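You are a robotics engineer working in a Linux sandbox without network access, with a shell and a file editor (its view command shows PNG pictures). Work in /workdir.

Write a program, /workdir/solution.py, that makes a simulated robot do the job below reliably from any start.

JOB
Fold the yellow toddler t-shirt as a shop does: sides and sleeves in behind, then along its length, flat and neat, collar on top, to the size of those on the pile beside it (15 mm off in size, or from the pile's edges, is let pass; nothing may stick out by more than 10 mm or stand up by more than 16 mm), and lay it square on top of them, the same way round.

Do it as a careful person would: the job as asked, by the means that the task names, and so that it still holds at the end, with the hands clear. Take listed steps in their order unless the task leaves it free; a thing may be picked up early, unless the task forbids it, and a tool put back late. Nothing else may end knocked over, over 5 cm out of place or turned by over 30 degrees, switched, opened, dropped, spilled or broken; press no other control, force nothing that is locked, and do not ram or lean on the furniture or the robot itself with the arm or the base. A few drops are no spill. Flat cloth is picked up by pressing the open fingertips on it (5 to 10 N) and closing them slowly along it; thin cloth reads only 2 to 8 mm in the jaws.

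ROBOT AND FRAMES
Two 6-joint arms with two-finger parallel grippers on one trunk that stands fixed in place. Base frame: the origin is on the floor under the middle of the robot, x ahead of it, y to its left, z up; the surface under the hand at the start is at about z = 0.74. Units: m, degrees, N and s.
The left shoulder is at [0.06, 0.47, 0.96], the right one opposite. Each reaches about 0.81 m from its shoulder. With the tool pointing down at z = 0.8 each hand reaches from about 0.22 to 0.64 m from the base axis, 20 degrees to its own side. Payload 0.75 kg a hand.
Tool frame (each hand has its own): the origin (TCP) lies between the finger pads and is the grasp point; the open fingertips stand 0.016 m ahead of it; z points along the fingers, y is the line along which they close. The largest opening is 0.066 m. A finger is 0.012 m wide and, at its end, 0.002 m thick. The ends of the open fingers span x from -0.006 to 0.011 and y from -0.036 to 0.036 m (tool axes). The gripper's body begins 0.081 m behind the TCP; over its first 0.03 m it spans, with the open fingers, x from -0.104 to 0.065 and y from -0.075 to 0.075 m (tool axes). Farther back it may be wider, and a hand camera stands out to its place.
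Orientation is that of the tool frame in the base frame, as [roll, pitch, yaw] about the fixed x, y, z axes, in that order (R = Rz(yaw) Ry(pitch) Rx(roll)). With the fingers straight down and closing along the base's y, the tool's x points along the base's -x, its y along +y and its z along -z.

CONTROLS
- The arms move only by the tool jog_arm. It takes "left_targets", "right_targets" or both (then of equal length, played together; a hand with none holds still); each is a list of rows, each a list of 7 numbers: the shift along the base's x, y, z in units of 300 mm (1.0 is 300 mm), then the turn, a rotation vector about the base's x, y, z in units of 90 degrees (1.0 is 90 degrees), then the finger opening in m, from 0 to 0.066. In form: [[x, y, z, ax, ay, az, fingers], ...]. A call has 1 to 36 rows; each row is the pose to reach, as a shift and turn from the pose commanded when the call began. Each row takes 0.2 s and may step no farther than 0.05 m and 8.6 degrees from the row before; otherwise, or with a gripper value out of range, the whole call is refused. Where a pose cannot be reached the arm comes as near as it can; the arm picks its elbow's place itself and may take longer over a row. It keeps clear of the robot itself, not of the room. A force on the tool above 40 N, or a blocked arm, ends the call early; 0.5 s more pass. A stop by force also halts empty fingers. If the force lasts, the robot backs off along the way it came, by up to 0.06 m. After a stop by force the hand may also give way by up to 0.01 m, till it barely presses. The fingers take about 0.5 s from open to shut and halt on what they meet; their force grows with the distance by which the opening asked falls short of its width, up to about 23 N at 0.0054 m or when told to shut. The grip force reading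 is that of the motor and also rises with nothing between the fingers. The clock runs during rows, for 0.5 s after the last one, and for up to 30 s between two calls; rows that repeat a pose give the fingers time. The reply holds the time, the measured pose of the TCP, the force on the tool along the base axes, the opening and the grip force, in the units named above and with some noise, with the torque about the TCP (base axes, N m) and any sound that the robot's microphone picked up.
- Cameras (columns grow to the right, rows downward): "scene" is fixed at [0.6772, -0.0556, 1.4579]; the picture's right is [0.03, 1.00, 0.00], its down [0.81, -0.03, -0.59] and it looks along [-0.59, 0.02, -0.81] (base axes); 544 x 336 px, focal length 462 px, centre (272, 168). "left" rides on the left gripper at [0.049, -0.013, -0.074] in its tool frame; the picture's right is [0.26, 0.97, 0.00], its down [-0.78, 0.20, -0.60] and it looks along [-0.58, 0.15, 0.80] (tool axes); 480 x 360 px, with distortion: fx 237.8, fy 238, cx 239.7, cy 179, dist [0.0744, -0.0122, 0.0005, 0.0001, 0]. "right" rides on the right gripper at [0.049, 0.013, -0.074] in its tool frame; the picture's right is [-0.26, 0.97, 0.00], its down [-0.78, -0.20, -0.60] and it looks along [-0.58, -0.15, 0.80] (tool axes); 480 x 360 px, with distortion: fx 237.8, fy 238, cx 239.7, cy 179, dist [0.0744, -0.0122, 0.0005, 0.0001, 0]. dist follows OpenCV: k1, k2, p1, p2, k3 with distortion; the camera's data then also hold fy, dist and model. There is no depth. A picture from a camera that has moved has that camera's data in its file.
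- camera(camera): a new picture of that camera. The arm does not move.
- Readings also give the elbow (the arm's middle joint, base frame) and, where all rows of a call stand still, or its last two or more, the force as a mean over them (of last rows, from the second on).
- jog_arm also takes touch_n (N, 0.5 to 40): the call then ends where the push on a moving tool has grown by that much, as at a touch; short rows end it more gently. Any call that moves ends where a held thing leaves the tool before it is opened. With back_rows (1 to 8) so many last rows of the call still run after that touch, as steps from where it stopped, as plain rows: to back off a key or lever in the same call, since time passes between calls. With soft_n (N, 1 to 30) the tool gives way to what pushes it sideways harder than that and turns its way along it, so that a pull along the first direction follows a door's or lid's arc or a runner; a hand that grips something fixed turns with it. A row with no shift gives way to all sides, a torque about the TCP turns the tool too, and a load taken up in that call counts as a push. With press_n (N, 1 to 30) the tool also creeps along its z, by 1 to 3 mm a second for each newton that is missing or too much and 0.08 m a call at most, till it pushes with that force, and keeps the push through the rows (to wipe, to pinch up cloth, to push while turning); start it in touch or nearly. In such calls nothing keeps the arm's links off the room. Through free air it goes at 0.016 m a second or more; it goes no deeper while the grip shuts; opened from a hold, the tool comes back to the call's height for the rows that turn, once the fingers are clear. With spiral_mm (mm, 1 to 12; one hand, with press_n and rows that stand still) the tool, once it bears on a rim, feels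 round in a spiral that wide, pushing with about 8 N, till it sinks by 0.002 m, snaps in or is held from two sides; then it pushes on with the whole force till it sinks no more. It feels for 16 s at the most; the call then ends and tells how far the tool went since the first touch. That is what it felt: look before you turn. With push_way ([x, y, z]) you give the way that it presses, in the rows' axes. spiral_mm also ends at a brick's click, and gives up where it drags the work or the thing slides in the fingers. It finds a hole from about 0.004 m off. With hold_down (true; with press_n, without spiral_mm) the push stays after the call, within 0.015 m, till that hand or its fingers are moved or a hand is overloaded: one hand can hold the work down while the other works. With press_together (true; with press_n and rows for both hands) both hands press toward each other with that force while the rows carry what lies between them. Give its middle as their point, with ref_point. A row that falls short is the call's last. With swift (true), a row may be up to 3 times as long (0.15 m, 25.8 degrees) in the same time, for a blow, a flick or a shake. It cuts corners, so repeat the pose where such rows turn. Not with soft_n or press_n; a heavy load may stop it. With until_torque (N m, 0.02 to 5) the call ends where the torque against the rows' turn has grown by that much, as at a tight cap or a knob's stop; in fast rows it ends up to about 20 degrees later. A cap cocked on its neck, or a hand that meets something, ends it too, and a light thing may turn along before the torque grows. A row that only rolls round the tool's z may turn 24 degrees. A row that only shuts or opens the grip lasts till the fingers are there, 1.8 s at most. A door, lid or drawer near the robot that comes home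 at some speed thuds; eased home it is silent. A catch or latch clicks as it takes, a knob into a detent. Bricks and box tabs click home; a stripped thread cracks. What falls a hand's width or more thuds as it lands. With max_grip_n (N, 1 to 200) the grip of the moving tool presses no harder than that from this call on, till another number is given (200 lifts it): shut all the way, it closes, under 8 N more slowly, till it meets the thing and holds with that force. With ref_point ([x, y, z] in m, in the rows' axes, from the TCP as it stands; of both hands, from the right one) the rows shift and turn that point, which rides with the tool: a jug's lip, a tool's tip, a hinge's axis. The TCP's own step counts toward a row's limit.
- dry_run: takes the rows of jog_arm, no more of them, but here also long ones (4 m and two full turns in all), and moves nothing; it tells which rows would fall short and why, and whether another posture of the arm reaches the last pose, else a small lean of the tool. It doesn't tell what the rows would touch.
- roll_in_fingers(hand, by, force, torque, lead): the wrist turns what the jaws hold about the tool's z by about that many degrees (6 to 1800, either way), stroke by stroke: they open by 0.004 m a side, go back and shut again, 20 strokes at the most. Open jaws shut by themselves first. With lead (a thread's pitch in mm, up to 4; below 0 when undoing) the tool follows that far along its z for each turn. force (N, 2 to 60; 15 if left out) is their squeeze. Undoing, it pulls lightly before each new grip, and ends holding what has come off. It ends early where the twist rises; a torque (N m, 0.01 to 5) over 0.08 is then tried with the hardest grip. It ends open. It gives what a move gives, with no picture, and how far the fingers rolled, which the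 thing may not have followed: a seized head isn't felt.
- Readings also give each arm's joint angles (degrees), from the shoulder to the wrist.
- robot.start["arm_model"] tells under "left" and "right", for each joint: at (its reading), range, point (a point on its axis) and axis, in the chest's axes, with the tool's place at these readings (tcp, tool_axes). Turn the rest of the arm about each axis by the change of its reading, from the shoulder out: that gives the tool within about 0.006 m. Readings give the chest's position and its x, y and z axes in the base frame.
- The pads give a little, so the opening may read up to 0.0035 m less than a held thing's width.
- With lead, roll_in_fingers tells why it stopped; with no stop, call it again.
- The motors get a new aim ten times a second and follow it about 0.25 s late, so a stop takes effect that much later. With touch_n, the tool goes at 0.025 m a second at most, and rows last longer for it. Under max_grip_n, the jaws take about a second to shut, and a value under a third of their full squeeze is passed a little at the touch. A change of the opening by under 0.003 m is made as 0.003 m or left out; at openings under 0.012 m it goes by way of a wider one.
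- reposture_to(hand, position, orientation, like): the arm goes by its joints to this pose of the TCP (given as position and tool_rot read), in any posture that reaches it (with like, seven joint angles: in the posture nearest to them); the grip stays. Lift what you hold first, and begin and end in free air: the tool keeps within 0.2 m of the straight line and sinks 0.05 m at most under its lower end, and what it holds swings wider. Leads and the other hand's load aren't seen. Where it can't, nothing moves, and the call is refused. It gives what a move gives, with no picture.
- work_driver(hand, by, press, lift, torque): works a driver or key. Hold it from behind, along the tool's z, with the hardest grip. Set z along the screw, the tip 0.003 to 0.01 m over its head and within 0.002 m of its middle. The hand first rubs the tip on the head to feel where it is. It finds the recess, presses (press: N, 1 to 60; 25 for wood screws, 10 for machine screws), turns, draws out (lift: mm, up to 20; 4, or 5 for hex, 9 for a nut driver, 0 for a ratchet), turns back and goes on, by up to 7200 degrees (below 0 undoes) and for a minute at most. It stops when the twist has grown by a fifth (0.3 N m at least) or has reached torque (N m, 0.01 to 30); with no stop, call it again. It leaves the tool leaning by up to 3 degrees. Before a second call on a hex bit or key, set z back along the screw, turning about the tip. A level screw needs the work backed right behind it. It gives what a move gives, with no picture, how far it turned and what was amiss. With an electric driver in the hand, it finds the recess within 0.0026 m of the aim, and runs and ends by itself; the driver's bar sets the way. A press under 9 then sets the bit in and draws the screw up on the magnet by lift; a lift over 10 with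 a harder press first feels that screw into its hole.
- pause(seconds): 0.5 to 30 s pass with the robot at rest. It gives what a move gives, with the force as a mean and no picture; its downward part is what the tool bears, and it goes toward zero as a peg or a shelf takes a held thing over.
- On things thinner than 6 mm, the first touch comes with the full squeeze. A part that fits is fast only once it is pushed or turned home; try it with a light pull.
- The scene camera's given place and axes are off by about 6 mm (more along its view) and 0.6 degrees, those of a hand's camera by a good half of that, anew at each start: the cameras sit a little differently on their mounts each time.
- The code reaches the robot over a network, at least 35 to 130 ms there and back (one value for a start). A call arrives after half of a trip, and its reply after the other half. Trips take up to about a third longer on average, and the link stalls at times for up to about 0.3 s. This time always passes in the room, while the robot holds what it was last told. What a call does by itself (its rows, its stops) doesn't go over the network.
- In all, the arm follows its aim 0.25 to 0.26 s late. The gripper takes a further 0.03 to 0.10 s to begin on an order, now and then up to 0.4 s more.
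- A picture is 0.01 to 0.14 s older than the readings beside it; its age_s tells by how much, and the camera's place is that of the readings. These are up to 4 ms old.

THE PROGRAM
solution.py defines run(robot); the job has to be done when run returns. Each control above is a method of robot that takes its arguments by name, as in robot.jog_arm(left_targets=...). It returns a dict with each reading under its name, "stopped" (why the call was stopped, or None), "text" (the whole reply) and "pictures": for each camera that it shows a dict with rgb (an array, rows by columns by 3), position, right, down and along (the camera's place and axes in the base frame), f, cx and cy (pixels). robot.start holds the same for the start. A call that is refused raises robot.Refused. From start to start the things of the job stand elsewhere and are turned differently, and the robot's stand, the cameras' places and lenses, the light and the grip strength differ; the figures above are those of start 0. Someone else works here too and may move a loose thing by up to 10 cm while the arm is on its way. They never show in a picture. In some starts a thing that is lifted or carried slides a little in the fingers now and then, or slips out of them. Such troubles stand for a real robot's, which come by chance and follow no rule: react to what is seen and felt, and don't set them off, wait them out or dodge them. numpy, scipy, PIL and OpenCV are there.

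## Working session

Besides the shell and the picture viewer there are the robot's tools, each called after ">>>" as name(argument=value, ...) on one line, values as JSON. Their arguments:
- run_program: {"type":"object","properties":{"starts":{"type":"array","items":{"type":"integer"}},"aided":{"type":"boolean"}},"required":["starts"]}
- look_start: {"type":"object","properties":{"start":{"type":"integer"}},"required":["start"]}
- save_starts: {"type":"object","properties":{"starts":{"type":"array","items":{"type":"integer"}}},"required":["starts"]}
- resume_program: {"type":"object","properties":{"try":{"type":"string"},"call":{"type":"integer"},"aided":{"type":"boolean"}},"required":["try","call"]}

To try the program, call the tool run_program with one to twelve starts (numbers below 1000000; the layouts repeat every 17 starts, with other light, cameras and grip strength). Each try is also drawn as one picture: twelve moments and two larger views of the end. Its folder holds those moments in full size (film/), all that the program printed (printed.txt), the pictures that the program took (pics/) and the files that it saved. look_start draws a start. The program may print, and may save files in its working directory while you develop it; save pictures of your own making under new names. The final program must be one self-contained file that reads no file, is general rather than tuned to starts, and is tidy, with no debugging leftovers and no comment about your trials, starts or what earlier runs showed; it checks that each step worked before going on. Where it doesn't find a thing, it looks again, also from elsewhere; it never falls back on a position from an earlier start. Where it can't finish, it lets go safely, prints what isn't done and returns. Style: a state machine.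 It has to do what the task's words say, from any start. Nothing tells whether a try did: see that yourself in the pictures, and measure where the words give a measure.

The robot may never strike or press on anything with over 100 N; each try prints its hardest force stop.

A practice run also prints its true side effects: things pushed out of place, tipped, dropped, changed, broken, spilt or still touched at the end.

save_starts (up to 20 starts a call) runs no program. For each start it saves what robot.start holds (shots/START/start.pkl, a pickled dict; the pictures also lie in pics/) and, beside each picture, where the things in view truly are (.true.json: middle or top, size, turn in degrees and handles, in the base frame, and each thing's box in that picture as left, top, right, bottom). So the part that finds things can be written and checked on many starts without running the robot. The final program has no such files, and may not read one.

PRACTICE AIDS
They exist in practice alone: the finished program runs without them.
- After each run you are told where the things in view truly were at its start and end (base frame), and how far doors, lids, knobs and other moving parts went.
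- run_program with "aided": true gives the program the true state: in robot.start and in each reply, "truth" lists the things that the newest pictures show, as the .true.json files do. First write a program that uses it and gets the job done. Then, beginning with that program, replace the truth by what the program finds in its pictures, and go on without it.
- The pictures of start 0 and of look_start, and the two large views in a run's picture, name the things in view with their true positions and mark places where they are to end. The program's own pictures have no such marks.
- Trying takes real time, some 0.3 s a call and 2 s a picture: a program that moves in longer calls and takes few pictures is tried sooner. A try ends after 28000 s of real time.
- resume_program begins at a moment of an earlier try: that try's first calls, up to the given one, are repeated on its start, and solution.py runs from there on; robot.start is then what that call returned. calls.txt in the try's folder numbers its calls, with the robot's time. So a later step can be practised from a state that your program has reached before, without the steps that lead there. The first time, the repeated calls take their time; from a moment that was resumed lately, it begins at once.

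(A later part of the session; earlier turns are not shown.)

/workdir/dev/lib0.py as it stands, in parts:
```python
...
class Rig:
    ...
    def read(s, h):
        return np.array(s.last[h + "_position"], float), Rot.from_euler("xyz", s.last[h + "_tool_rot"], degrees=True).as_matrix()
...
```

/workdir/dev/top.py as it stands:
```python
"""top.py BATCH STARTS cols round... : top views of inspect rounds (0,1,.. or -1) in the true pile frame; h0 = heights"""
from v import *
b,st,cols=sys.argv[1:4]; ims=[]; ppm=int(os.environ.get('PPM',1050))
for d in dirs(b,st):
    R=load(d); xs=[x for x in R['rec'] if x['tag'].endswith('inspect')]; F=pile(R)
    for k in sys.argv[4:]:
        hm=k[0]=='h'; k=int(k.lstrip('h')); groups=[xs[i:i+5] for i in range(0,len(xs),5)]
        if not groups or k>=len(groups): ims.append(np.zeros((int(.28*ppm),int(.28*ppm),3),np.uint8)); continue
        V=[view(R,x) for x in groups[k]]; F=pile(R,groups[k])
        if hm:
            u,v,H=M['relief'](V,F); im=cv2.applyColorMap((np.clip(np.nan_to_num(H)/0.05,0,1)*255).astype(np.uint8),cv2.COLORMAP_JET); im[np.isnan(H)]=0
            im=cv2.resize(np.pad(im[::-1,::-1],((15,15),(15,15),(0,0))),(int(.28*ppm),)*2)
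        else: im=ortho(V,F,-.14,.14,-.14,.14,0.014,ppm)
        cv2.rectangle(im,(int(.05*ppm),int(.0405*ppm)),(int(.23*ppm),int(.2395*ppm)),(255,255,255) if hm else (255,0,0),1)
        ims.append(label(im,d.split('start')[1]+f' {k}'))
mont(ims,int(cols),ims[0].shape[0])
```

>>> run_program(starts=[2048,2068,2080,2105,2113,2126,2144,2167,2185,2205,2221,2242], aided=true)

```text
start 2048: the program ran to its end; ended at 263 s after 185 calls; force stops 0; side effects: none; picture: runs/020_start2048/film.png
truly, at the start (base frame, m): yellow toddler t-shirt middle [0.421, 0.048, 0.742], its own corners (two of the hem, then the upper outer ends) [[0.266, -0.153, 0.742], [0.182, 0.136, 0.743], [0.453, 0.298, 0.743], [0.582, -0.145, 0.743]], the middle of its top edge [0.594, 0.099, 0.742], 100% lying open; folded blue t-shirt middle [0.298, -0.39, 0.77], turned -118.0 degrees; folded green t-shirt middle [0.295, -0.398, 0.75], turned -121.0 degrees
truly, at the end (base frame, m): yellow toddler t-shirt middle [0.297, -0.383, 0.791], its own corners (two of the hem, then the upper outer ends) [[0.405, -0.389, 0.792], [0.369, -0.448, 0.792], [0.348, -0.354, 0.794], [0.287, -0.433, 0.79]], the middle of its top edge [0.377, -0.433, 0.79], 27% lying open; folded blue t-shirt middle [0.298, -0.39, 0.77], turned -118.0 degrees; folded green t-shirt middle [0.295, -0.398, 0.75], turned -121.0 degrees
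The shirt lies folded on the pile.

start 2068: the program ran to its end; ended at 260 s after 202 calls; force stops 0; side effects: none; picture: runs/020_start2068/film.png
truly, at the start (base frame, m): yellow toddler t-shirt middle [0.486, -0.068, 0.742], its own corners (two of the hem, then the upper outer ends) [[0.288, -0.227, 0.742], [0.274, 0.074, 0.743], [0.577, 0.167, 0.743], [0.597, -0.293, 0.743]], the middle of its top edge [0.666, -0.06, 0.742], 100% lying open; folded blue t-shirt middle [0.48, -0.498, 0.77], turned -118.0 degrees
truly, at the end (base frame, m): yellow toddler t-shirt middle [0.465, -0.494, 0.791], its own corners (two of the hem, then the upper outer ends) [[0.565, -0.498, 0.79], [0.522, -0.542, 0.792], [0.509, -0.466, 0.793], [0.472, -0.552, 0.79]], the middle of its top edge [0.558, -0.533, 0.784], 28% lying open; folded blue t-shirt middle [0.481, -0.498, 0.77], turned -118.0 degrees; folded green t-shirt middle [0.478, -0.506, 0.75], turned -120.0 degrees
The shirt lies folded on the pile.

start 2080: the program ran to its end; ended at 239 s after 178 calls; force stops 0; side effects: none; picture: runs/020_start2080/film.png
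truly, at the start (base frame, m): yellow toddler t-shirt middle [0.458, 0.035, 0.742], its own corners (two of the hem, then the upper outer ends) [[0.218, -0.048, 0.742], [0.308, 0.239, 0.743], [0.624, 0.224, 0.743], [0.487, -0.215, 0.743]], the middle of its top edge [0.631, -0.019, 0.742], 100% lying open; folded blue t-shirt middle [0.516, -0.366, 0.77], turned -107.0 degrees; folded green t-shirt middle [0.516, -0.375, 0.75], turned -110.0 degrees
truly, at the end (base frame, m): yellow toddler t-shirt middle [0.501, -0.361, 0.79], its own corners (two of the hem, then the upper outer ends) [[0.615, -0.322, 0.789], [0.572, -0.423, 0.789], [0.525, -0.331, 0.79], [0.514, -0.403, 0.786]], the middle of its top edge [0.593, -0.388, 0.785], 29% lying open; folded blue t-shirt middle [0.513, -0.376, 0.77], turned -104.0 degrees; folded green t-shirt middle [0.516, -0.377, 0.75], turned -109.0 degrees
Not done: the shirt sticks out over the pile.

start 2105: the program ran to its end; ended at 251 s after 187 calls; force stops 0; side effects: none; picture: runs/020_start2105/film.png
truly, at the start (base frame, m): yellow toddler t-shirt middle [0.496, 0.034, 0.742], its own corners (two of the hem, then the upper outer ends) [[0.255, -0.047, 0.742], [0.348, 0.24, 0.742], [0.664, 0.222, 0.743], [0.522, -0.217, 0.743]], the middle of its top edge [0.668, -0.022, 0.742], 100% lying open; folded blue t-shirt middle [0.518, -0.357, 0.77], turned -91.0 degrees; folded green t-shirt middle [0.524, -0.364, 0.75], turned -93.0 degrees
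truly, at the end (base frame, m): yellow toddler t-shirt middle [0.499, -0.359, 0.792], its own corners (two of the hem, then the upper outer ends) [[0.594, -0.344, 0.791], [0.584, -0.369, 0.792], [0.529, -0.306, 0.794], [0.504, -0.397, 0.789]], the middle of its top edge [0.597, -0.35, 0.793], 27% lying open; folded blue t-shirt middle [0.518, -0.357, 0.77], turned -91.0 degrees; folded green t-shirt middle [0.524, -0.364, 0.75], turned -93.0 degrees
The shirt lies folded on the pile.

start 2113: the program ran to its end; ended at 307 s after 247 calls; force stops 0; side effects: none; picture: runs/020_start2113/film.png
truly, at the start (base frame, m): yellow toddler t-shirt middle [0.424, -0.089, 0.742], its own corners (two of the hem, then the upper outer ends) [[0.198, -0.207, 0.742], [0.244, 0.091, 0.742], [0.558, 0.124, 0.743], [0.489, -0.332, 0.743]], the middle of its top edge [0.602, -0.116, 0.742], 100% lying open; folded blue t-shirt middle [0.434, -0.456, 0.77], turned -96.0 degrees; folded green t-shirt middle [0.438, -0.463, 0.75], turned -98.0 degrees
truly, at the end (base frame, m): yellow toddler t-shirt middle [0.417, -0.456, 0.79], its own corners (two of the hem, then the upper outer ends) [[0.514, -0.423, 0.789], [0.491, -0.504, 0.79], [0.447, -0.42, 0.793], [0.438, -0.492, 0.786]], the middle of its top edge [0.517, -0.464, 0.786], 29% lying open; folded blue t-shirt middle [0.434, -0.456, 0.77], turned -96.0 degrees; folded green t-shirt middle [0.438, -0.463, 0.75], turned -98.0 degrees
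The shirt lies folded on the pile.

start 2126: the program ran to its end; ended at 230 s after 177 calls; force stops 0; side effects: none; picture: runs/020_start2126/film.png
truly, at the start (base frame, m): yellow toddler t-shirt middle [0.439, -0.004, 0.742], its own corners (two of the hem, then the upper outer ends) [[0.238, -0.16, 0.742], [0.23, 0.141, 0.742], [0.533, 0.229, 0.743], [0.546, -0.231, 0.743]], the middle of its top edge [0.619, 0.001, 0.742], 100% lying open; folded blue t-shirt middle [0.45, -0.418, 0.77], turned -73.0 degrees; folded green t-shirt middle [0.457, -0.419, 0.75], turned -76.0 degrees
truly, at the end (base frame, m): yellow toddler t-shirt middle [0.438, -0.419, 0.791], its own corners (two of the hem, then the upper outer ends) [[0.512, -0.353, 0.791], [0.531, -0.423, 0.79], [0.449, -0.374, 0.792], [0.478, -0.467, 0.79]], the middle of its top edge [0.531, -0.386, 0.785], 28% lying open; folded blue t-shirt middle [0.456, -0.418, 0.77], turned -73.0 degrees; folded green t-shirt middle [0.461, -0.418, 0.75], turned -76.0 degrees
The shirt lies folded on the pile.

start 2144: the program ran to its end; ended at 246 s after 198 calls; force stops 0; side effects: none; picture: runs/020_start2144/film.png
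truly, at the start (base frame, m): yellow toddler t-shirt middle [0.39, -0.081, 0.742], its own corners (two of the hem, then the upper outer ends) [[0.179, -0.224, 0.742], [0.191, 0.077, 0.742], [0.5, 0.145, 0.743], [0.482, -0.315, 0.743]], the middle of its top edge [0.57, -0.088, 0.742], 100% lying open; folded blue t-shirt middle [0.399, -0.503, 0.77], turned -109.0 degrees; folded green t-shirt middle [0.399, -0.512, 0.75], turned -112.0 degrees
truly, at the end (base frame, m): yellow toddler t-shirt middle [0.39, -0.501, 0.791], its own corners (two of the hem, then the upper outer ends) [[0.503, -0.479, 0.791], [0.457, -0.561, 0.79], [0.418, -0.469, 0.792], [0.375, -0.542, 0.792]], the middle of its top edge [0.484, -0.528, 0.788], 29% lying open; folded green t-shirt middle [0.399, -0.512, 0.75], turned -112.0 degrees
The shirt lies folded on the pile.

start 2167: the program ran to its end; ended at 297 s after 234 calls; force stops 0; side effects: none; picture: runs/020_start2167/film.png
truly, at the start (base frame, m): yellow toddler t-shirt middle [0.421, 0.048, 0.742], its own corners (two of the hem, then the upper outer ends) [[0.266, -0.153, 0.742], [0.182, 0.136, 0.743], [0.453, 0.298, 0.743], [0.582, -0.145, 0.743]], the middle of its top edge [0.594, 0.099, 0.742], 100% lying open; folded blue t-shirt middle [0.298, -0.39, 0.77], turned -118.0 degrees; folded green t-shirt middle [0.295, -0.398, 0.75], turned -121.0 degrees
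truly, at the end (base frame, m): yellow toddler t-shirt middle [0.292, -0.382, 0.79], its own corners (two of the hem, then the upper outer ends) [[0.398, -0.393, 0.791], [0.359, -0.44, 0.791], [0.333, -0.359, 0.793], [0.299, -0.43, 0.79]], the middle of its top edge [0.378, -0.428, 0.788], 28% lying open; folded blue t-shirt middle [0.313, -0.367, 0.77], turned -117.0 degrees; folded green t-shirt middle [0.308, -0.379, 0.75], turned -120.0 degrees
Not done: the shirt is not square on the pile; the shirt sticks out over the pile.

start 2185: the program ran to its end; ended at 288 s after 222 calls; force stops 0; side effects: none; picture: runs/020_start2185/film.png
truly, at the start (base frame, m): yellow toddler t-shirt middle [0.445, 0.024, 0.742], its own corners (two of the hem, then the upper outer ends) [[0.23, -0.113, 0.742], [0.251, 0.188, 0.742], [0.561, 0.246, 0.743], [0.53, -0.213, 0.743]], the middle of its top edge [0.624, 0.011, 0.742], 100% lying open; folded blue t-shirt middle [0.484, -0.399, 0.77], turned -100.0 degrees; folded green t-shirt middle [0.488, -0.406, 0.75], turned -102.0 degrees
truly, at the end (base frame, m): yellow toddler t-shirt middle [0.475, -0.389, 0.791], its own corners (two of the hem, then the upper outer ends) [[0.567, -0.357, 0.79], [0.538, -0.45, 0.794], [0.508, -0.366, 0.79], [0.497, -0.421, 0.791]], the middle of its top edge [0.569, -0.417, 0.783], 30% lying open; folded blue t-shirt middle [0.485, -0.4, 0.77], turned -100.0 degrees; folded green t-shirt middle [0.488, -0.406, 0.75], turned -102.0 degrees
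Not done: the shirt sticks out over the pile.

start 2205: the program ran to its end; ended at 404 s after 310 calls; force stops 0; side effects: none; picture: runs/020_start2205/film.png
truly, at the start (base frame, m): yellow toddler t-shirt middle [0.461, 0.031, 0.742], its own corners (two of the hem, then the upper outer ends) [[0.254, -0.117, 0.742], [0.258, 0.184, 0.742], [0.565, 0.26, 0.743], [0.559, -0.201, 0.743]], the middle of its top edge [0.641, 0.029, 0.742], 100% lying open; folded blue t-shirt middle [0.379, -0.396, 0.77], turned -117.0 degrees; folded green t-shirt middle [0.376, -0.405, 0.75], turned -120.0 degrees
truly, at the end (base frame, m): yellow toddler t-shirt middle [0.368, -0.393, 0.79], its own corners (two of the hem, then the upper outer ends) [[0.47, -0.403, 0.791], [0.441, -0.46, 0.792], [0.407, -0.378, 0.792], [0.372, -0.437, 0.791]], the middle of its top edge [0.444, -0.445, 0.788], 29% lying open; folded blue t-shirt middle [0.383, -0.393, 0.77], turned -118.0 degrees; folded green t-shirt middle [0.379, -0.403, 0.75], turned -120.0 degrees
Not done: the shirt sticks out over the pile.

start 2221: the program ran to its end; ended at 271 s after 200 calls; force stops 0; side effects: none; picture: runs/020_start2221/film.png
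truly, at the start (base frame, m): yellow toddler t-shirt middle [0.486, -0.068, 0.742], its own corners (two of the hem, then the upper outer ends) [[0.288, -0.227, 0.742], [0.274, 0.074, 0.743], [0.577, 0.167, 0.743], [0.597, -0.293, 0.743]], the middle of its top edge [0.666, -0.06, 0.742], 100% lying open; folded blue t-shirt middle [0.48, -0.498, 0.77], turned -118.0 degrees; folded green t-shirt middle [0.478, -0.506, 0.75], turned -120.0 degrees
truly, at the end (base frame, m): yellow toddler t-shirt middle [0.468, -0.494, 0.791], its own corners (two of the hem, then the upper outer ends) [[0.577, -0.492, 0.79], [0.533, -0.557, 0.792], [0.507, -0.463, 0.793], [0.462, -0.539, 0.791]], the middle of its top edge [0.552, -0.54, 0.787], 29% lying open; folded blue t-shirt middle [0.48, -0.498, 0.77], turned -118.0 degrees; folded green t-shirt middle [0.478, -0.506, 0.75], turned -120.0 degrees
The shirt lies folded on the pile.

start 2242: the program ran to its end; ended at 231 s after 177 calls; force stops 0; side effects: none; picture: runs/020_start2242/film.png
truly, at the start (base frame, m): yellow toddler t-shirt middle [0.412, -0.064, 0.742], its own corners (two of the hem, then the upper outer ends) [[0.208, -0.216, 0.742], [0.206, 0.086, 0.742], [0.512, 0.167, 0.743], [0.513, -0.29, 0.742]], the middle of its top edge [0.592, -0.063, 0.742], 100% lying open; folded blue t-shirt middle [0.518, -0.367, 0.772], turned -71.0 degrees; folded green t-shirt middle [0.525, -0.366, 0.751], turned -74.0 degrees
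truly, at the end (base frame, m): yellow toddler t-shirt middle [0.502, -0.369, 0.791], its own corners (two of the hem, then the upper outer ends) [[0.59, -0.308, 0.79], [0.597, -0.379, 0.789], [0.507, -0.309, 0.794], [0.522, -0.407, 0.79]], the middle of its top edge [0.593, -0.329, 0.789], 28% lying open; folded blue t-shirt middle [0.518, -0.366, 0.77], turned -71.0 degrees; folded green t-shirt middle [0.525, -0.366, 0.75], turned -74.0 degrees
The shirt lies folded on the pile.
```

```bash
cd /workdir/dev; cat > res2.py <<'E'
import glob,re,sys
b=sys.argv[1]
ds=sorted(glob.glob(f'/workdir/runs/{b}_*'),key=lambda d:int(d.split('start')[1])) if len(sys.argv)<3 else [f'/workdir/runs/{b}_start{s}' for s in sys.argv[2].split(',')]
for d in ds:
    t=open(d+'/log.txt').read(); n=int(d.split('start')[1])
    print('#',n,'L',n%17,t.split('\n')[0], re.findall(r'HOVER.*',t), re.findall(r'LIFTED (.*?) u ',t), re.findall(r'PILE near size.*?err (\[.*?\] \S+)',t)[-1:], 'pinches',t.count('PINCH'))
    seg=t[t.index('== turn_over'):] if '== turn_over' in t else ''
    P0=None
    for m in re.finditer(r'RESULT (\w+)(.*)\n.*?top (\S+) c (\[.*?\]) box (\[\[.*?\]\]) neck (\[.*?\]).*?pile \[(.*?)\] (\S+) mine (\[.*?\])|DRAG want (.*?) got .*?\] (\[.*?\]) F|== (pat)\n',seg):
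        g=m.groups()
        if g[9]: print('      drag',g[9],g[10]); continue
        if g[11]: print('      pat'); continue
        box=eval(g[4]); P=[float(x) for x in g[6].split()]; P0=P0 or P
        s=re.search(r'sides (\[\[.*?\]\]) fold (\[.*?\]) shift (\[.*?\]) turn (\S+) bump (\d+)',g[1])
        if g[0]=='held': continue
        print(f"   {g[0][:4]} top {g[2]} neck {eval(g[5])[:2]} u {min(b[0] for b in box)} v {max(b[1] for b in box)} {min(b[1] for b in box)} pile {[round(1000*(a-b)) for a,b in zip(P,P0)]} mine {g[8]}", ('| '+' '.join(s.groups()).replace(', ',',')) if s else g[1])
E
python3 res2.py 020; PPM=1400 python3 top.py 020 all 4 -1
```

```text
# 2048 L 8 {'PAT_DEPTH': 0.006, 'FOLD_SLACK': 0.026} ['HOVER inside 0.70 outside 0.00'] ['0.0066 0.0074 left 0.00'] ['[-2, 0] -0.4'] pinches 6
   seen top 49 neck [98, 14] u -80 v 95 -76 pile [0, 0] mine [-1, 0] | [[95,97],[71,74]] [82,99] [10,12] -3.6 23
      pat
   patt top 33 neck [97, 10] u -88 v 95 -77 pile [0, 0] mine [-1, 0] 
      drag [-6, -11] 0.0 [-7, -11, 1]
   seen top 33 neck [96, 0] u -90 v 87 -84 pile [0, 0] mine [-1, 0] | [[86,88],[77,83]] [88,79] [12,3] 1.3 10
      drag [-4, 10] -1.3 [-4, 8, 0]
   seen top 34 neck [90, -1] u -93 v 86 -82 pile [0, 0] mine [-1, 0] | [[88,89],[76,82]] [89,85] [7,5] 0.1 11
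      pat
   seen top 32 neck [90, -1] u -93 v 90 -83 pile [0, 0] mine [-1, 0] | [[88,91],[76,83]] [90,86] [6,5] 0.2 8
# 2068 L 11 {'PAT_DEPTH': 0.003, 'FOLD_SLACK': 0.026} ['HOVER inside 0.68 outside 0.00'] ['0.0069 0.0080 left 0.00'] ['[0, -5] -0.2'] pinches 6
   seen top 64 neck [89, 1] u -100 v 85 -86 pile [0, 0] mine [0, -5] | [[77,86],[93,90]] [96,91] [6,-5] 2.6 35
      pat
   patt top 32 neck [81, 1] u -108 v 85 -93 pile [0, 0] mine [0, -5] 
      drag [-6, -11] 0.0 [-7, -11, 0]
   seen top 30 neck [79, -7] u -107 v 77 -95 pile [1, 0] mine [0, -4] | [[70,76],[95,96]] [105,90] [-1,-11] 4.0 10
      drag [8, 14] -4.0 [11, 14, 0]
   seen top 31 neck [81, -2] u -105 v 83 -82 pile [1, 0] mine [0, -4] | [[78,82],[87,90]] [92,105] [0,-4] -2.6 8
      drag [4, 6] 3.7 [6, 3, 0]
   seen top 32 neck [83, 3] u -105 v 88 -81 pile [1, 0] mine [0, -4] | [[80,85],[86,88]] [92,104] [1,-2] -2.1 11
      pat
   seen top 32 neck [84, 5] u -103 v 90 -83 pile [1, 0] mine [0, -4] | [[79,86],[87,90]] [99,103] [-1,-3] -0.4 11
# 2080 L 6 {'PAT_DEPTH': 0.006, 'FOLD_SLACK': 0.023} ['HOVER inside 1.00 outside 0.00'] ['0.0062 0.0067 left 0.00'] ['[1, 4] 0.0'] pinches 6
   seen top 39 neck [81, 12] u -95 v 98 -79 pile [-1, -7] mine [2, 14] | [[90,96],[100,88]] [98,97] [0,-1] 2.8 19
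      pat
   patt top 30 neck [79, 13] u -103 v 97 -77 pile [-1, -7] mine [2, 14] 
      drag [-4, -12] 0.0 [-4, -11, 0]
   seen top 29 neck [78, 8] u -103 v 96 -78 pile [-1, -7] mine [2, 14] | [[89,95],[101,91]] [103,100] [-4,-2] 3.1 10
      drag [9, 3] -3.1 [8, 2, 0]
   seen top 29 neck [81, 8] u -103 v 96 -76 pile [-1, -7] mine [2, 14] | [[89,94],[101,91]] [101,100] [-3,-2] 2.4 5
      pat
   seen top 28 neck [81, 8] u -104 v 97 -76 pile [-1, -7] mine [2, 14] | [[89,95],[100,91]] [101,100] [-3,-2] 2.3 8
# 2105 L 14 {'PAT_DEPTH': 0.003, 'FOLD_SLACK': 0.023} ['HOVER inside 0.91 outside 0.00'] ['0.0068 0.0076 left 0.00'] ['[0, -4] -0.2'] pinches 6
   seen top 51 neck [88, 5] u -91 v 80 -81 pile [0, 0] mine [0, -4] | [[82,83],[86,87]] [95,92] [5,-2] 0.7 28
      pat
   patt top 29 neck [87, 6] u -93 v 81 -87 pile [0, 0] mine [0, -4] 
      drag [0, -13] 0.0 [-1, -14, -1]
   seen top 30 neck [85, -2] u -95 v 77 -87 pile [0, -1] mine [-1, -1] | [[75,74],[90,92]] [96,85] [5,-8] 1.9 10
      drag [-7, 12] -1.9 [-10, 15, 0]
   seen top 31 neck [79, 7] u -100 v 82 -85 pile [0, 0] mine [-1, -2] | [[80,83],[87,87]] [104,94] [-3,-3] 2.4 10
      pat
   seen top 30 neck [79, 8] u -100 v 84 -86 pile [0, 0] mine [-1, -2] | [[80,84],[87,87]] [104,92] [-3,-3] 3.1 8
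# 2113 L 5 {'PAT_DEPTH': 0.006, 'FOLD_SLACK': 0.026} ['HOVER inside 0.56 outside 0.00'] ['0.0069 0.0077 left 0.00'] ['[3, -1] -0.4'] pinches 6
   seen top 63 neck [87, 12] u -97 v 98 -90 pile [0, 0] mine [3, -1] | [[90,100],[92,89]] [98,90] [4,2] 3.4 37
      pat
   patt top 33 neck [82, 12] u -100 v 97 -89 pile [0, 0] mine [3, -1] 
      drag [-1, -13] 0.0 [-1, -13, 0]
   seen top 32 neck [82, 3] u -99 v 94 -92 pile [0, 0] mine [3, -1] | [[83,94],[94,93]] [105,87] [0,-3] 5.4 13
      drag [1, 6] -8.1 [2, 6, 0]
   seen top 35 neck [82, 4] u -99 v 94 -92 pile [0, 0] mine [3, -1] | [[84,94],[94,93]] [105,104] [-4,-2] 1.8 14
      pat
   seen top 34 neck [83, 3] u -98 v 89 -94 pile [0, 0] mine [3, -1] | [[84,94],[95,94]] [104,88] [1,-3] 4.9 14
      drag [-1, 7] -7.1 [-1, 5, 0]
   seen top 37 neck [83, 3] u -98 v 89 -93 pile [0, 0] mine [3, -1] | [[85,94],[94,94]] [104,104] [-4,-2] 1.1 14
      pat
   seen top 36 neck [83, 2] u -96 v 88 -95 pile [0, 0] mine [3, -1] | [[84,93],[94,96]] [103,103] [-3,-3] 1.1 16
      pat
   seen top 30 neck [81, 0] u -99 v 85 -98 pile [0, 0] mine [3, -1] | [[81,90],[96,98]] [105,89] [-1,-6] 4.5 10
      drag [3, 10] -4.5 [5, 10, 0]
   seen top 34 neck [83, 2] u -97 v 87 -98 pile [0, 0] mine [3, -1] | [[86,92],[94,97]] [102,105] [-2,-3] -0.1 13
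      pat
   seen top 33 neck [83, 1] u -96 v 86 -99 pile [0, 0] mine [3, -1] | [[85,92],[94,97]] [101,105] [-3,-4] -0.4 11
# 2126 L 1 {'PAT_DEPTH': 0.003, 'FOLD_SLACK': 0.026} ['HOVER inside 0.55 outside 0.00'] ['0.0066 0.0073 left 0.00'] ['[-4, 1] -0.7'] pinches 6
   seen top 40 neck [92, 4] u -92 v 88 -92 pile [0, 0] mine [-4, 1] | [[89,84],[77,87]] [81,99] [9,3] -5.8 19
      pat
   patt top 30 neck [74, 15] u -113 v 101 -78 pile [5, 0] mine [-8, 2] 
      drag [4, -12] 0.0 [3, -14, 0]
   seen top 30 neck [72, 3] u -116 v 94 -84 pile [5, 0] mine [-4, 2] | [[92,88],[75,85]] [99,115] [-11,5] -5.4 8
      drag [16, -4] 5.4 [15, -1, 0]
   seen top 31 neck [80, 8] u -103 v 90 -82 pile [6, 0] mine [-5, 2] | [[88,90],[80,84]] [98,102] [-3,3] -1.2 10
      pat
   seen top 30 neck [81, 9] u -102 v 92 -80 pile [6, 0] mine [-5, 2] | [[90,92],[79,83]] [97,102] [-2,5] -1.4 8
# 2144 L 2 {'PAT_DEPTH': 0.006, 'FOLD_SLACK': 0.023} ['HOVER inside 0.64 outside 0.00'] ['0.0067 0.0073 left 0.19'] ['[4, 3] -0.1'] pinches 7
   seen top 44 neck [92, 3] u -93 v 81 -95 pile [0, 0] mine [4, 3] | [[81,85],[87,93]] [88,99] [7,-4] -2.4 23
      pat
   patt top 31 neck [85, 2] u -104 v 82 -95 pile [0, 0] mine [4, 3] 
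      drag [-4, -12] 0.0 [-4, -13, 0]
   seen top 31 neck [85, -5] u -105 v 80 -96 pile [0, 0] mine [4, 3] | [[75,81],[89,96]] [98,91] [2,-7] 1.3 14
      drag [1, 12] -1.3 [2, 13, -1]
   seen top 33 neck [82, -2] u -104 v 80 -96 pile [0, 0] mine [4, 3] | [[76,83],[88,95]] [99,107] [-4,-6] -1.6 14
      drag [8, 7] 1.6 [11, 4, 0]
   seen top 31 neck [88, 5] u -95 v 87 -91 pile [0, 0] mine [4, 3] | [[81,88],[84,90]] [96,101] [2,-1] -0.8 13
      pat
   seen top 29 neck [89, 4] u -98 v 87 -91 pile [0, 0] mine [4, 3] | [[80,89],[84,90]] [94,100] [2,-1] -0.9 10
# 2167 L 8 {'PAT_DEPTH': 0.003, 'FOLD_SLACK': 0.023} ['HOVER inside 0.83 outside 0.00'] ['0.0067 0.0079 left 0.00'] ['[-2, -1] -0.2'] pinches 6
   seen top 45 neck [89, 10] u -95 v 96 -84 pile [0, 0] mine [-2, -1] | [[89,98],[84,78]] [99,76] [8,6] 6.6 17
      pat
   patt top 30 neck [80, 12] u -103 v 97 -83 pile [0, 0] mine [-2, -1] 
      drag [-6, -11] 0.0 [-6, -11, 1]
   seen top 31 neck [80, 2] u -103 v 91 -90 pile [0, 0] mine [-2, -1] | [[85,90],[88,88]] [106,85] [-1,0] 5.0 7
      drag [14, 6] -5.1 [16, 6, -1]
   seen top 32 neck [84, 2] u -95 v 90 -83 pile [0, 0] mine [-2, -1] | [[90,93],[83,86]] [99,83] [3,3] 3.1 7
   seen top 32 neck [84, 3] u -96 v 90 -81 pile [0, 0] mine [-2, -1] | [[90,93],[82,85]] [99,82] [4,4] 3.5 7
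   seen top 32 neck [84, 3] u -96 v 90 -81 pile [0, 0] mine [-2, -1] | [[90,92],[82,85]] [99,82] [4,4] 3.5 8
      pat
   seen top 28 neck [87, -21] u -97 v 68 -109 pile [7, 10] mine [-3, -1] | [[66,68],[106,110]] [96,78] [7,-21] 3.5 5
      drag [9, 28] -3.5 [13, 31, 0]
   seen top 32 neck [85, 0] u -101 v 86 -82 pile [7, 11] mine [-2, -1] | [[91,89],[80,88]] [96,98] [1,3] -1.9 5
      pat
   seen top 27 neck [86, -25] u -98 v 62 -108 pile [15, 23] mine [-3, -1] | [[66,66],[104,111]] [94,81] [6,-21] 1.9 5
# 2185 L 9 {'PAT_DEPTH': 0.006, 'FOLD_SLACK': 0.026} ['HOVER inside 0.87 outside 0.00'] ['0.0033 0.0060 left 0.00'] ['[8, 5] 0.2'] pinches 6
   seen top 40 neck [85, 22] u -93 v 117 -63 pile [0, 0] mine [10, 5] | [[112,116],[71,70]] [87,99] [3,22] -1.9 19
      pat
   patt top 31 neck [82, 24] u -101 v 116 -67 pile [0, 0] mine [10, 5] 
      drag [-2, -13] 0.0 [-3, -11, 0]
   seen top 30 neck [82, 12] u -102 v 109 -76 pile [0, 0] mine [13, 5] | [[107,110],[77,80]] [90,109] [-4,15] -4.0 13
      drag [2, -20] 4.0 [2, -22, -1]
   seen top 34 neck [84, 3] u -101 v 99 -78 pile [0, 0] mine [13, 5] | [[100,100],[84,87]] [113,105] [-8,7] 1.2 14
      drag [9, -12] -1.2 [11, -8, -1]
   seen top 37 neck [88, 0] u -95 v 98 -82 pile [0, 0] mine [13, 5] | [[99,99],[87,90]] [110,101] [-4,5] 1.2 14
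      pat
   seen top 31 neck [86, 0] u -95 v 99 -85 pile [1, 0] mine [12, 5] | [[101,99],[88,92]] [94,102] [0,5] -2.3 11
      drag [-1, -10] 2.3 [-2, -7, 0]
   seen top 34 neck [87, -2] u -96 v 99 -86 pile [1, 0] mine [12, 5] | [[100,99],[89,92]] [108,101] [-3,5] 0.9 11
      pat
   seen top 31 neck [86, -2] u -95 v 100 -86 pile [1, -1] mine [12, 6] | [[101,99],[89,92]] [106,101] [-4,5] 0.4 11
# 2205 L 12 {'PAT_DEPTH': 0.003, 'FOLD_SLACK': 0.026} ['HOVER inside 0.98 outside 0.00', 'HOVER inside 1.00 outside 0.00', 'HOVER inside 1.00 outside 0.00'] ['0.0062 0.0064 left 0.59', '0.0065 0.0080 left 0.51', '0.0071 0.0080 left 0.51'] ['[-1, -1] -0.2'] pinches 8
   seen top 41 neck [89, -2] u -95 v 96 -87 pile [0, 0] mine [-1, -1] | [[91,95],[85,92]] [95,84] [6,2] 1.8 16
      pat
   patt top 30 neck [86, -2] u -95 v 96 -91 pile [0, 0] mine [-1, -1] 
      drag [-6, -12] 0.0 [-7, -13, 1]
   seen top 30 neck [85, -10] u -95 v 96 -96 pile [0, 0] mine [-1, -1] | [[90,94],[90,97]] [97,87] [4,-1] 1.8 5
      drag [-5, 5] -2.1 [-6, 3, 0]
   seen top 30 neck [77, -16] u -96 v 96 -97 pile [0, 0] mine [-1, -1] | [[90,95],[90,98]] [97,89] [-2,-1] 1.2 7
      pat
   seen top 29 neck [79, -16] u -96 v 91 -104 pile [0, 0] mine [-1, -1] | [[85,89],[96,104]] [97,89] [0,-6] 1.2 7
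      drag [4, 10] -1.2 [7, 8, 0]
   seen top 30 neck [81, -12] u -97 v 91 -87 pile [0, 0] mine [-1, -1] | [[86,90],[92,101]] [97,90] [1,-4] 0.6 7
      pat
   seen top 29 neck [82, -26] u -96 v 79 -102 pile [3, 2] mine [-3, 1] | [[72,74],[106,117]] [93,85] [5,-19] 0.4 5
      drag [6, 23] -0.4 [9, 24, 0]
   seen top 30 neck [78, -8] u -97 v 92 -82 pile [3, 3] mine [-3, 0] | [[90,89],[87,99]] [94,94] [0,-2] -2.0 8
      pat
   seen top 30 neck [78, -15] u -96 v 86 -89 pile [3, 3] mine [-3, 0] | [[84,83],[94,107]] [94,92] [0,-8] -1.6 8
      drag [5, 11] 1.6 [8, 10, 0]
   seen top 31 neck [78, -11] u -97 v 89 -83 pile [4, 3] mine [-4, 0] | [[88,87],[87,98]] [93,93] [1,-3] -1.8 8
      pat
   seen top 30 neck [78, -17] u -94 v 83 -90 pile [4, 3] mine [-4, 0] | [[83,80],[95,107]] [92,92] [1,-10] -2.0 8
# 2221 L 11 {'PAT_DEPTH': 0.006, 'FOLD_SLACK': 0.023} ['HOVER inside 0.73 outside 0.00', 'HOVER inside 0.80 outside 0.00'] ['0.0054 0.0079 left 0.39', '0.0067 0.0076 left 0.43'] ['[-1, -2] -0.2'] pinches 7
   seen top 53 neck [89, 4] u -92 v 89 -84 pile [0, 0] mine [-1, -2] | [[86,91],[86,88]] [93,88] [7,1] 1.6 29
      pat
   patt top 30 neck [84, 4] u -97 v 91 -84 pile [0, 0] mine [-1, -2] 
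      drag [-6, -11] 0.0 [-5, -11, 1]
   seen top 33 neck [84, -3] u -97 v 90 -84 pile [0, 0] mine [-1, -2] | [[84,90],[85,87]] [99,97] [0,1] 1.0 13
      pat
   seen top 30 neck [83, -3] u -97 v 90 -85 pile [0, 0] mine [-1, -2] | [[84,91],[87,89]] [99,95] [0,0] 1.4 11
# 2242 L 15 {'PAT_DEPTH': 0.003, 'FOLD_SLACK': 0.023} ['HOVER inside 0.65 outside 0.00'] ['0.0074 0.0083 left 0.00'] ['[2, -2] -0.4'] pinches 6
   seen top 67 neck [79, 3] u -106 v 76 -85 pile [0, 0] mine [3, -1] | [[69,74],[105,100]] [107,94] [-4,-15] 4.0 40
      pat
   patt top 30 neck [74, 3] u -112 v 78 -105 pile [0, 0] mine [3, -1] 
      drag [4, -12] 0.0 [6, -12, 0]
   seen top 29 neck [74, 0] u -111 v 65 -106 pile [0, 0] mine [3, -1] | [[68,72],[104,100]] [112,88] [-7,-16] 5.9 5
      drag [0, 23] -6.0 [2, 26, 0]
   seen top 33 neck [82, 9] u -99 v 84 -80 pile [0, 1] mine [2, -2] | [[88,85],[87,94]] [99,107] [-3,-2] -2.8 7
      pat
   seen top 32 neck [83, 11] u -99 v 87 -79 pile [0, 1] mine [2, -2] | [[89,88],[86,93]] [99,106] [-3,-1] -2.7 5
```

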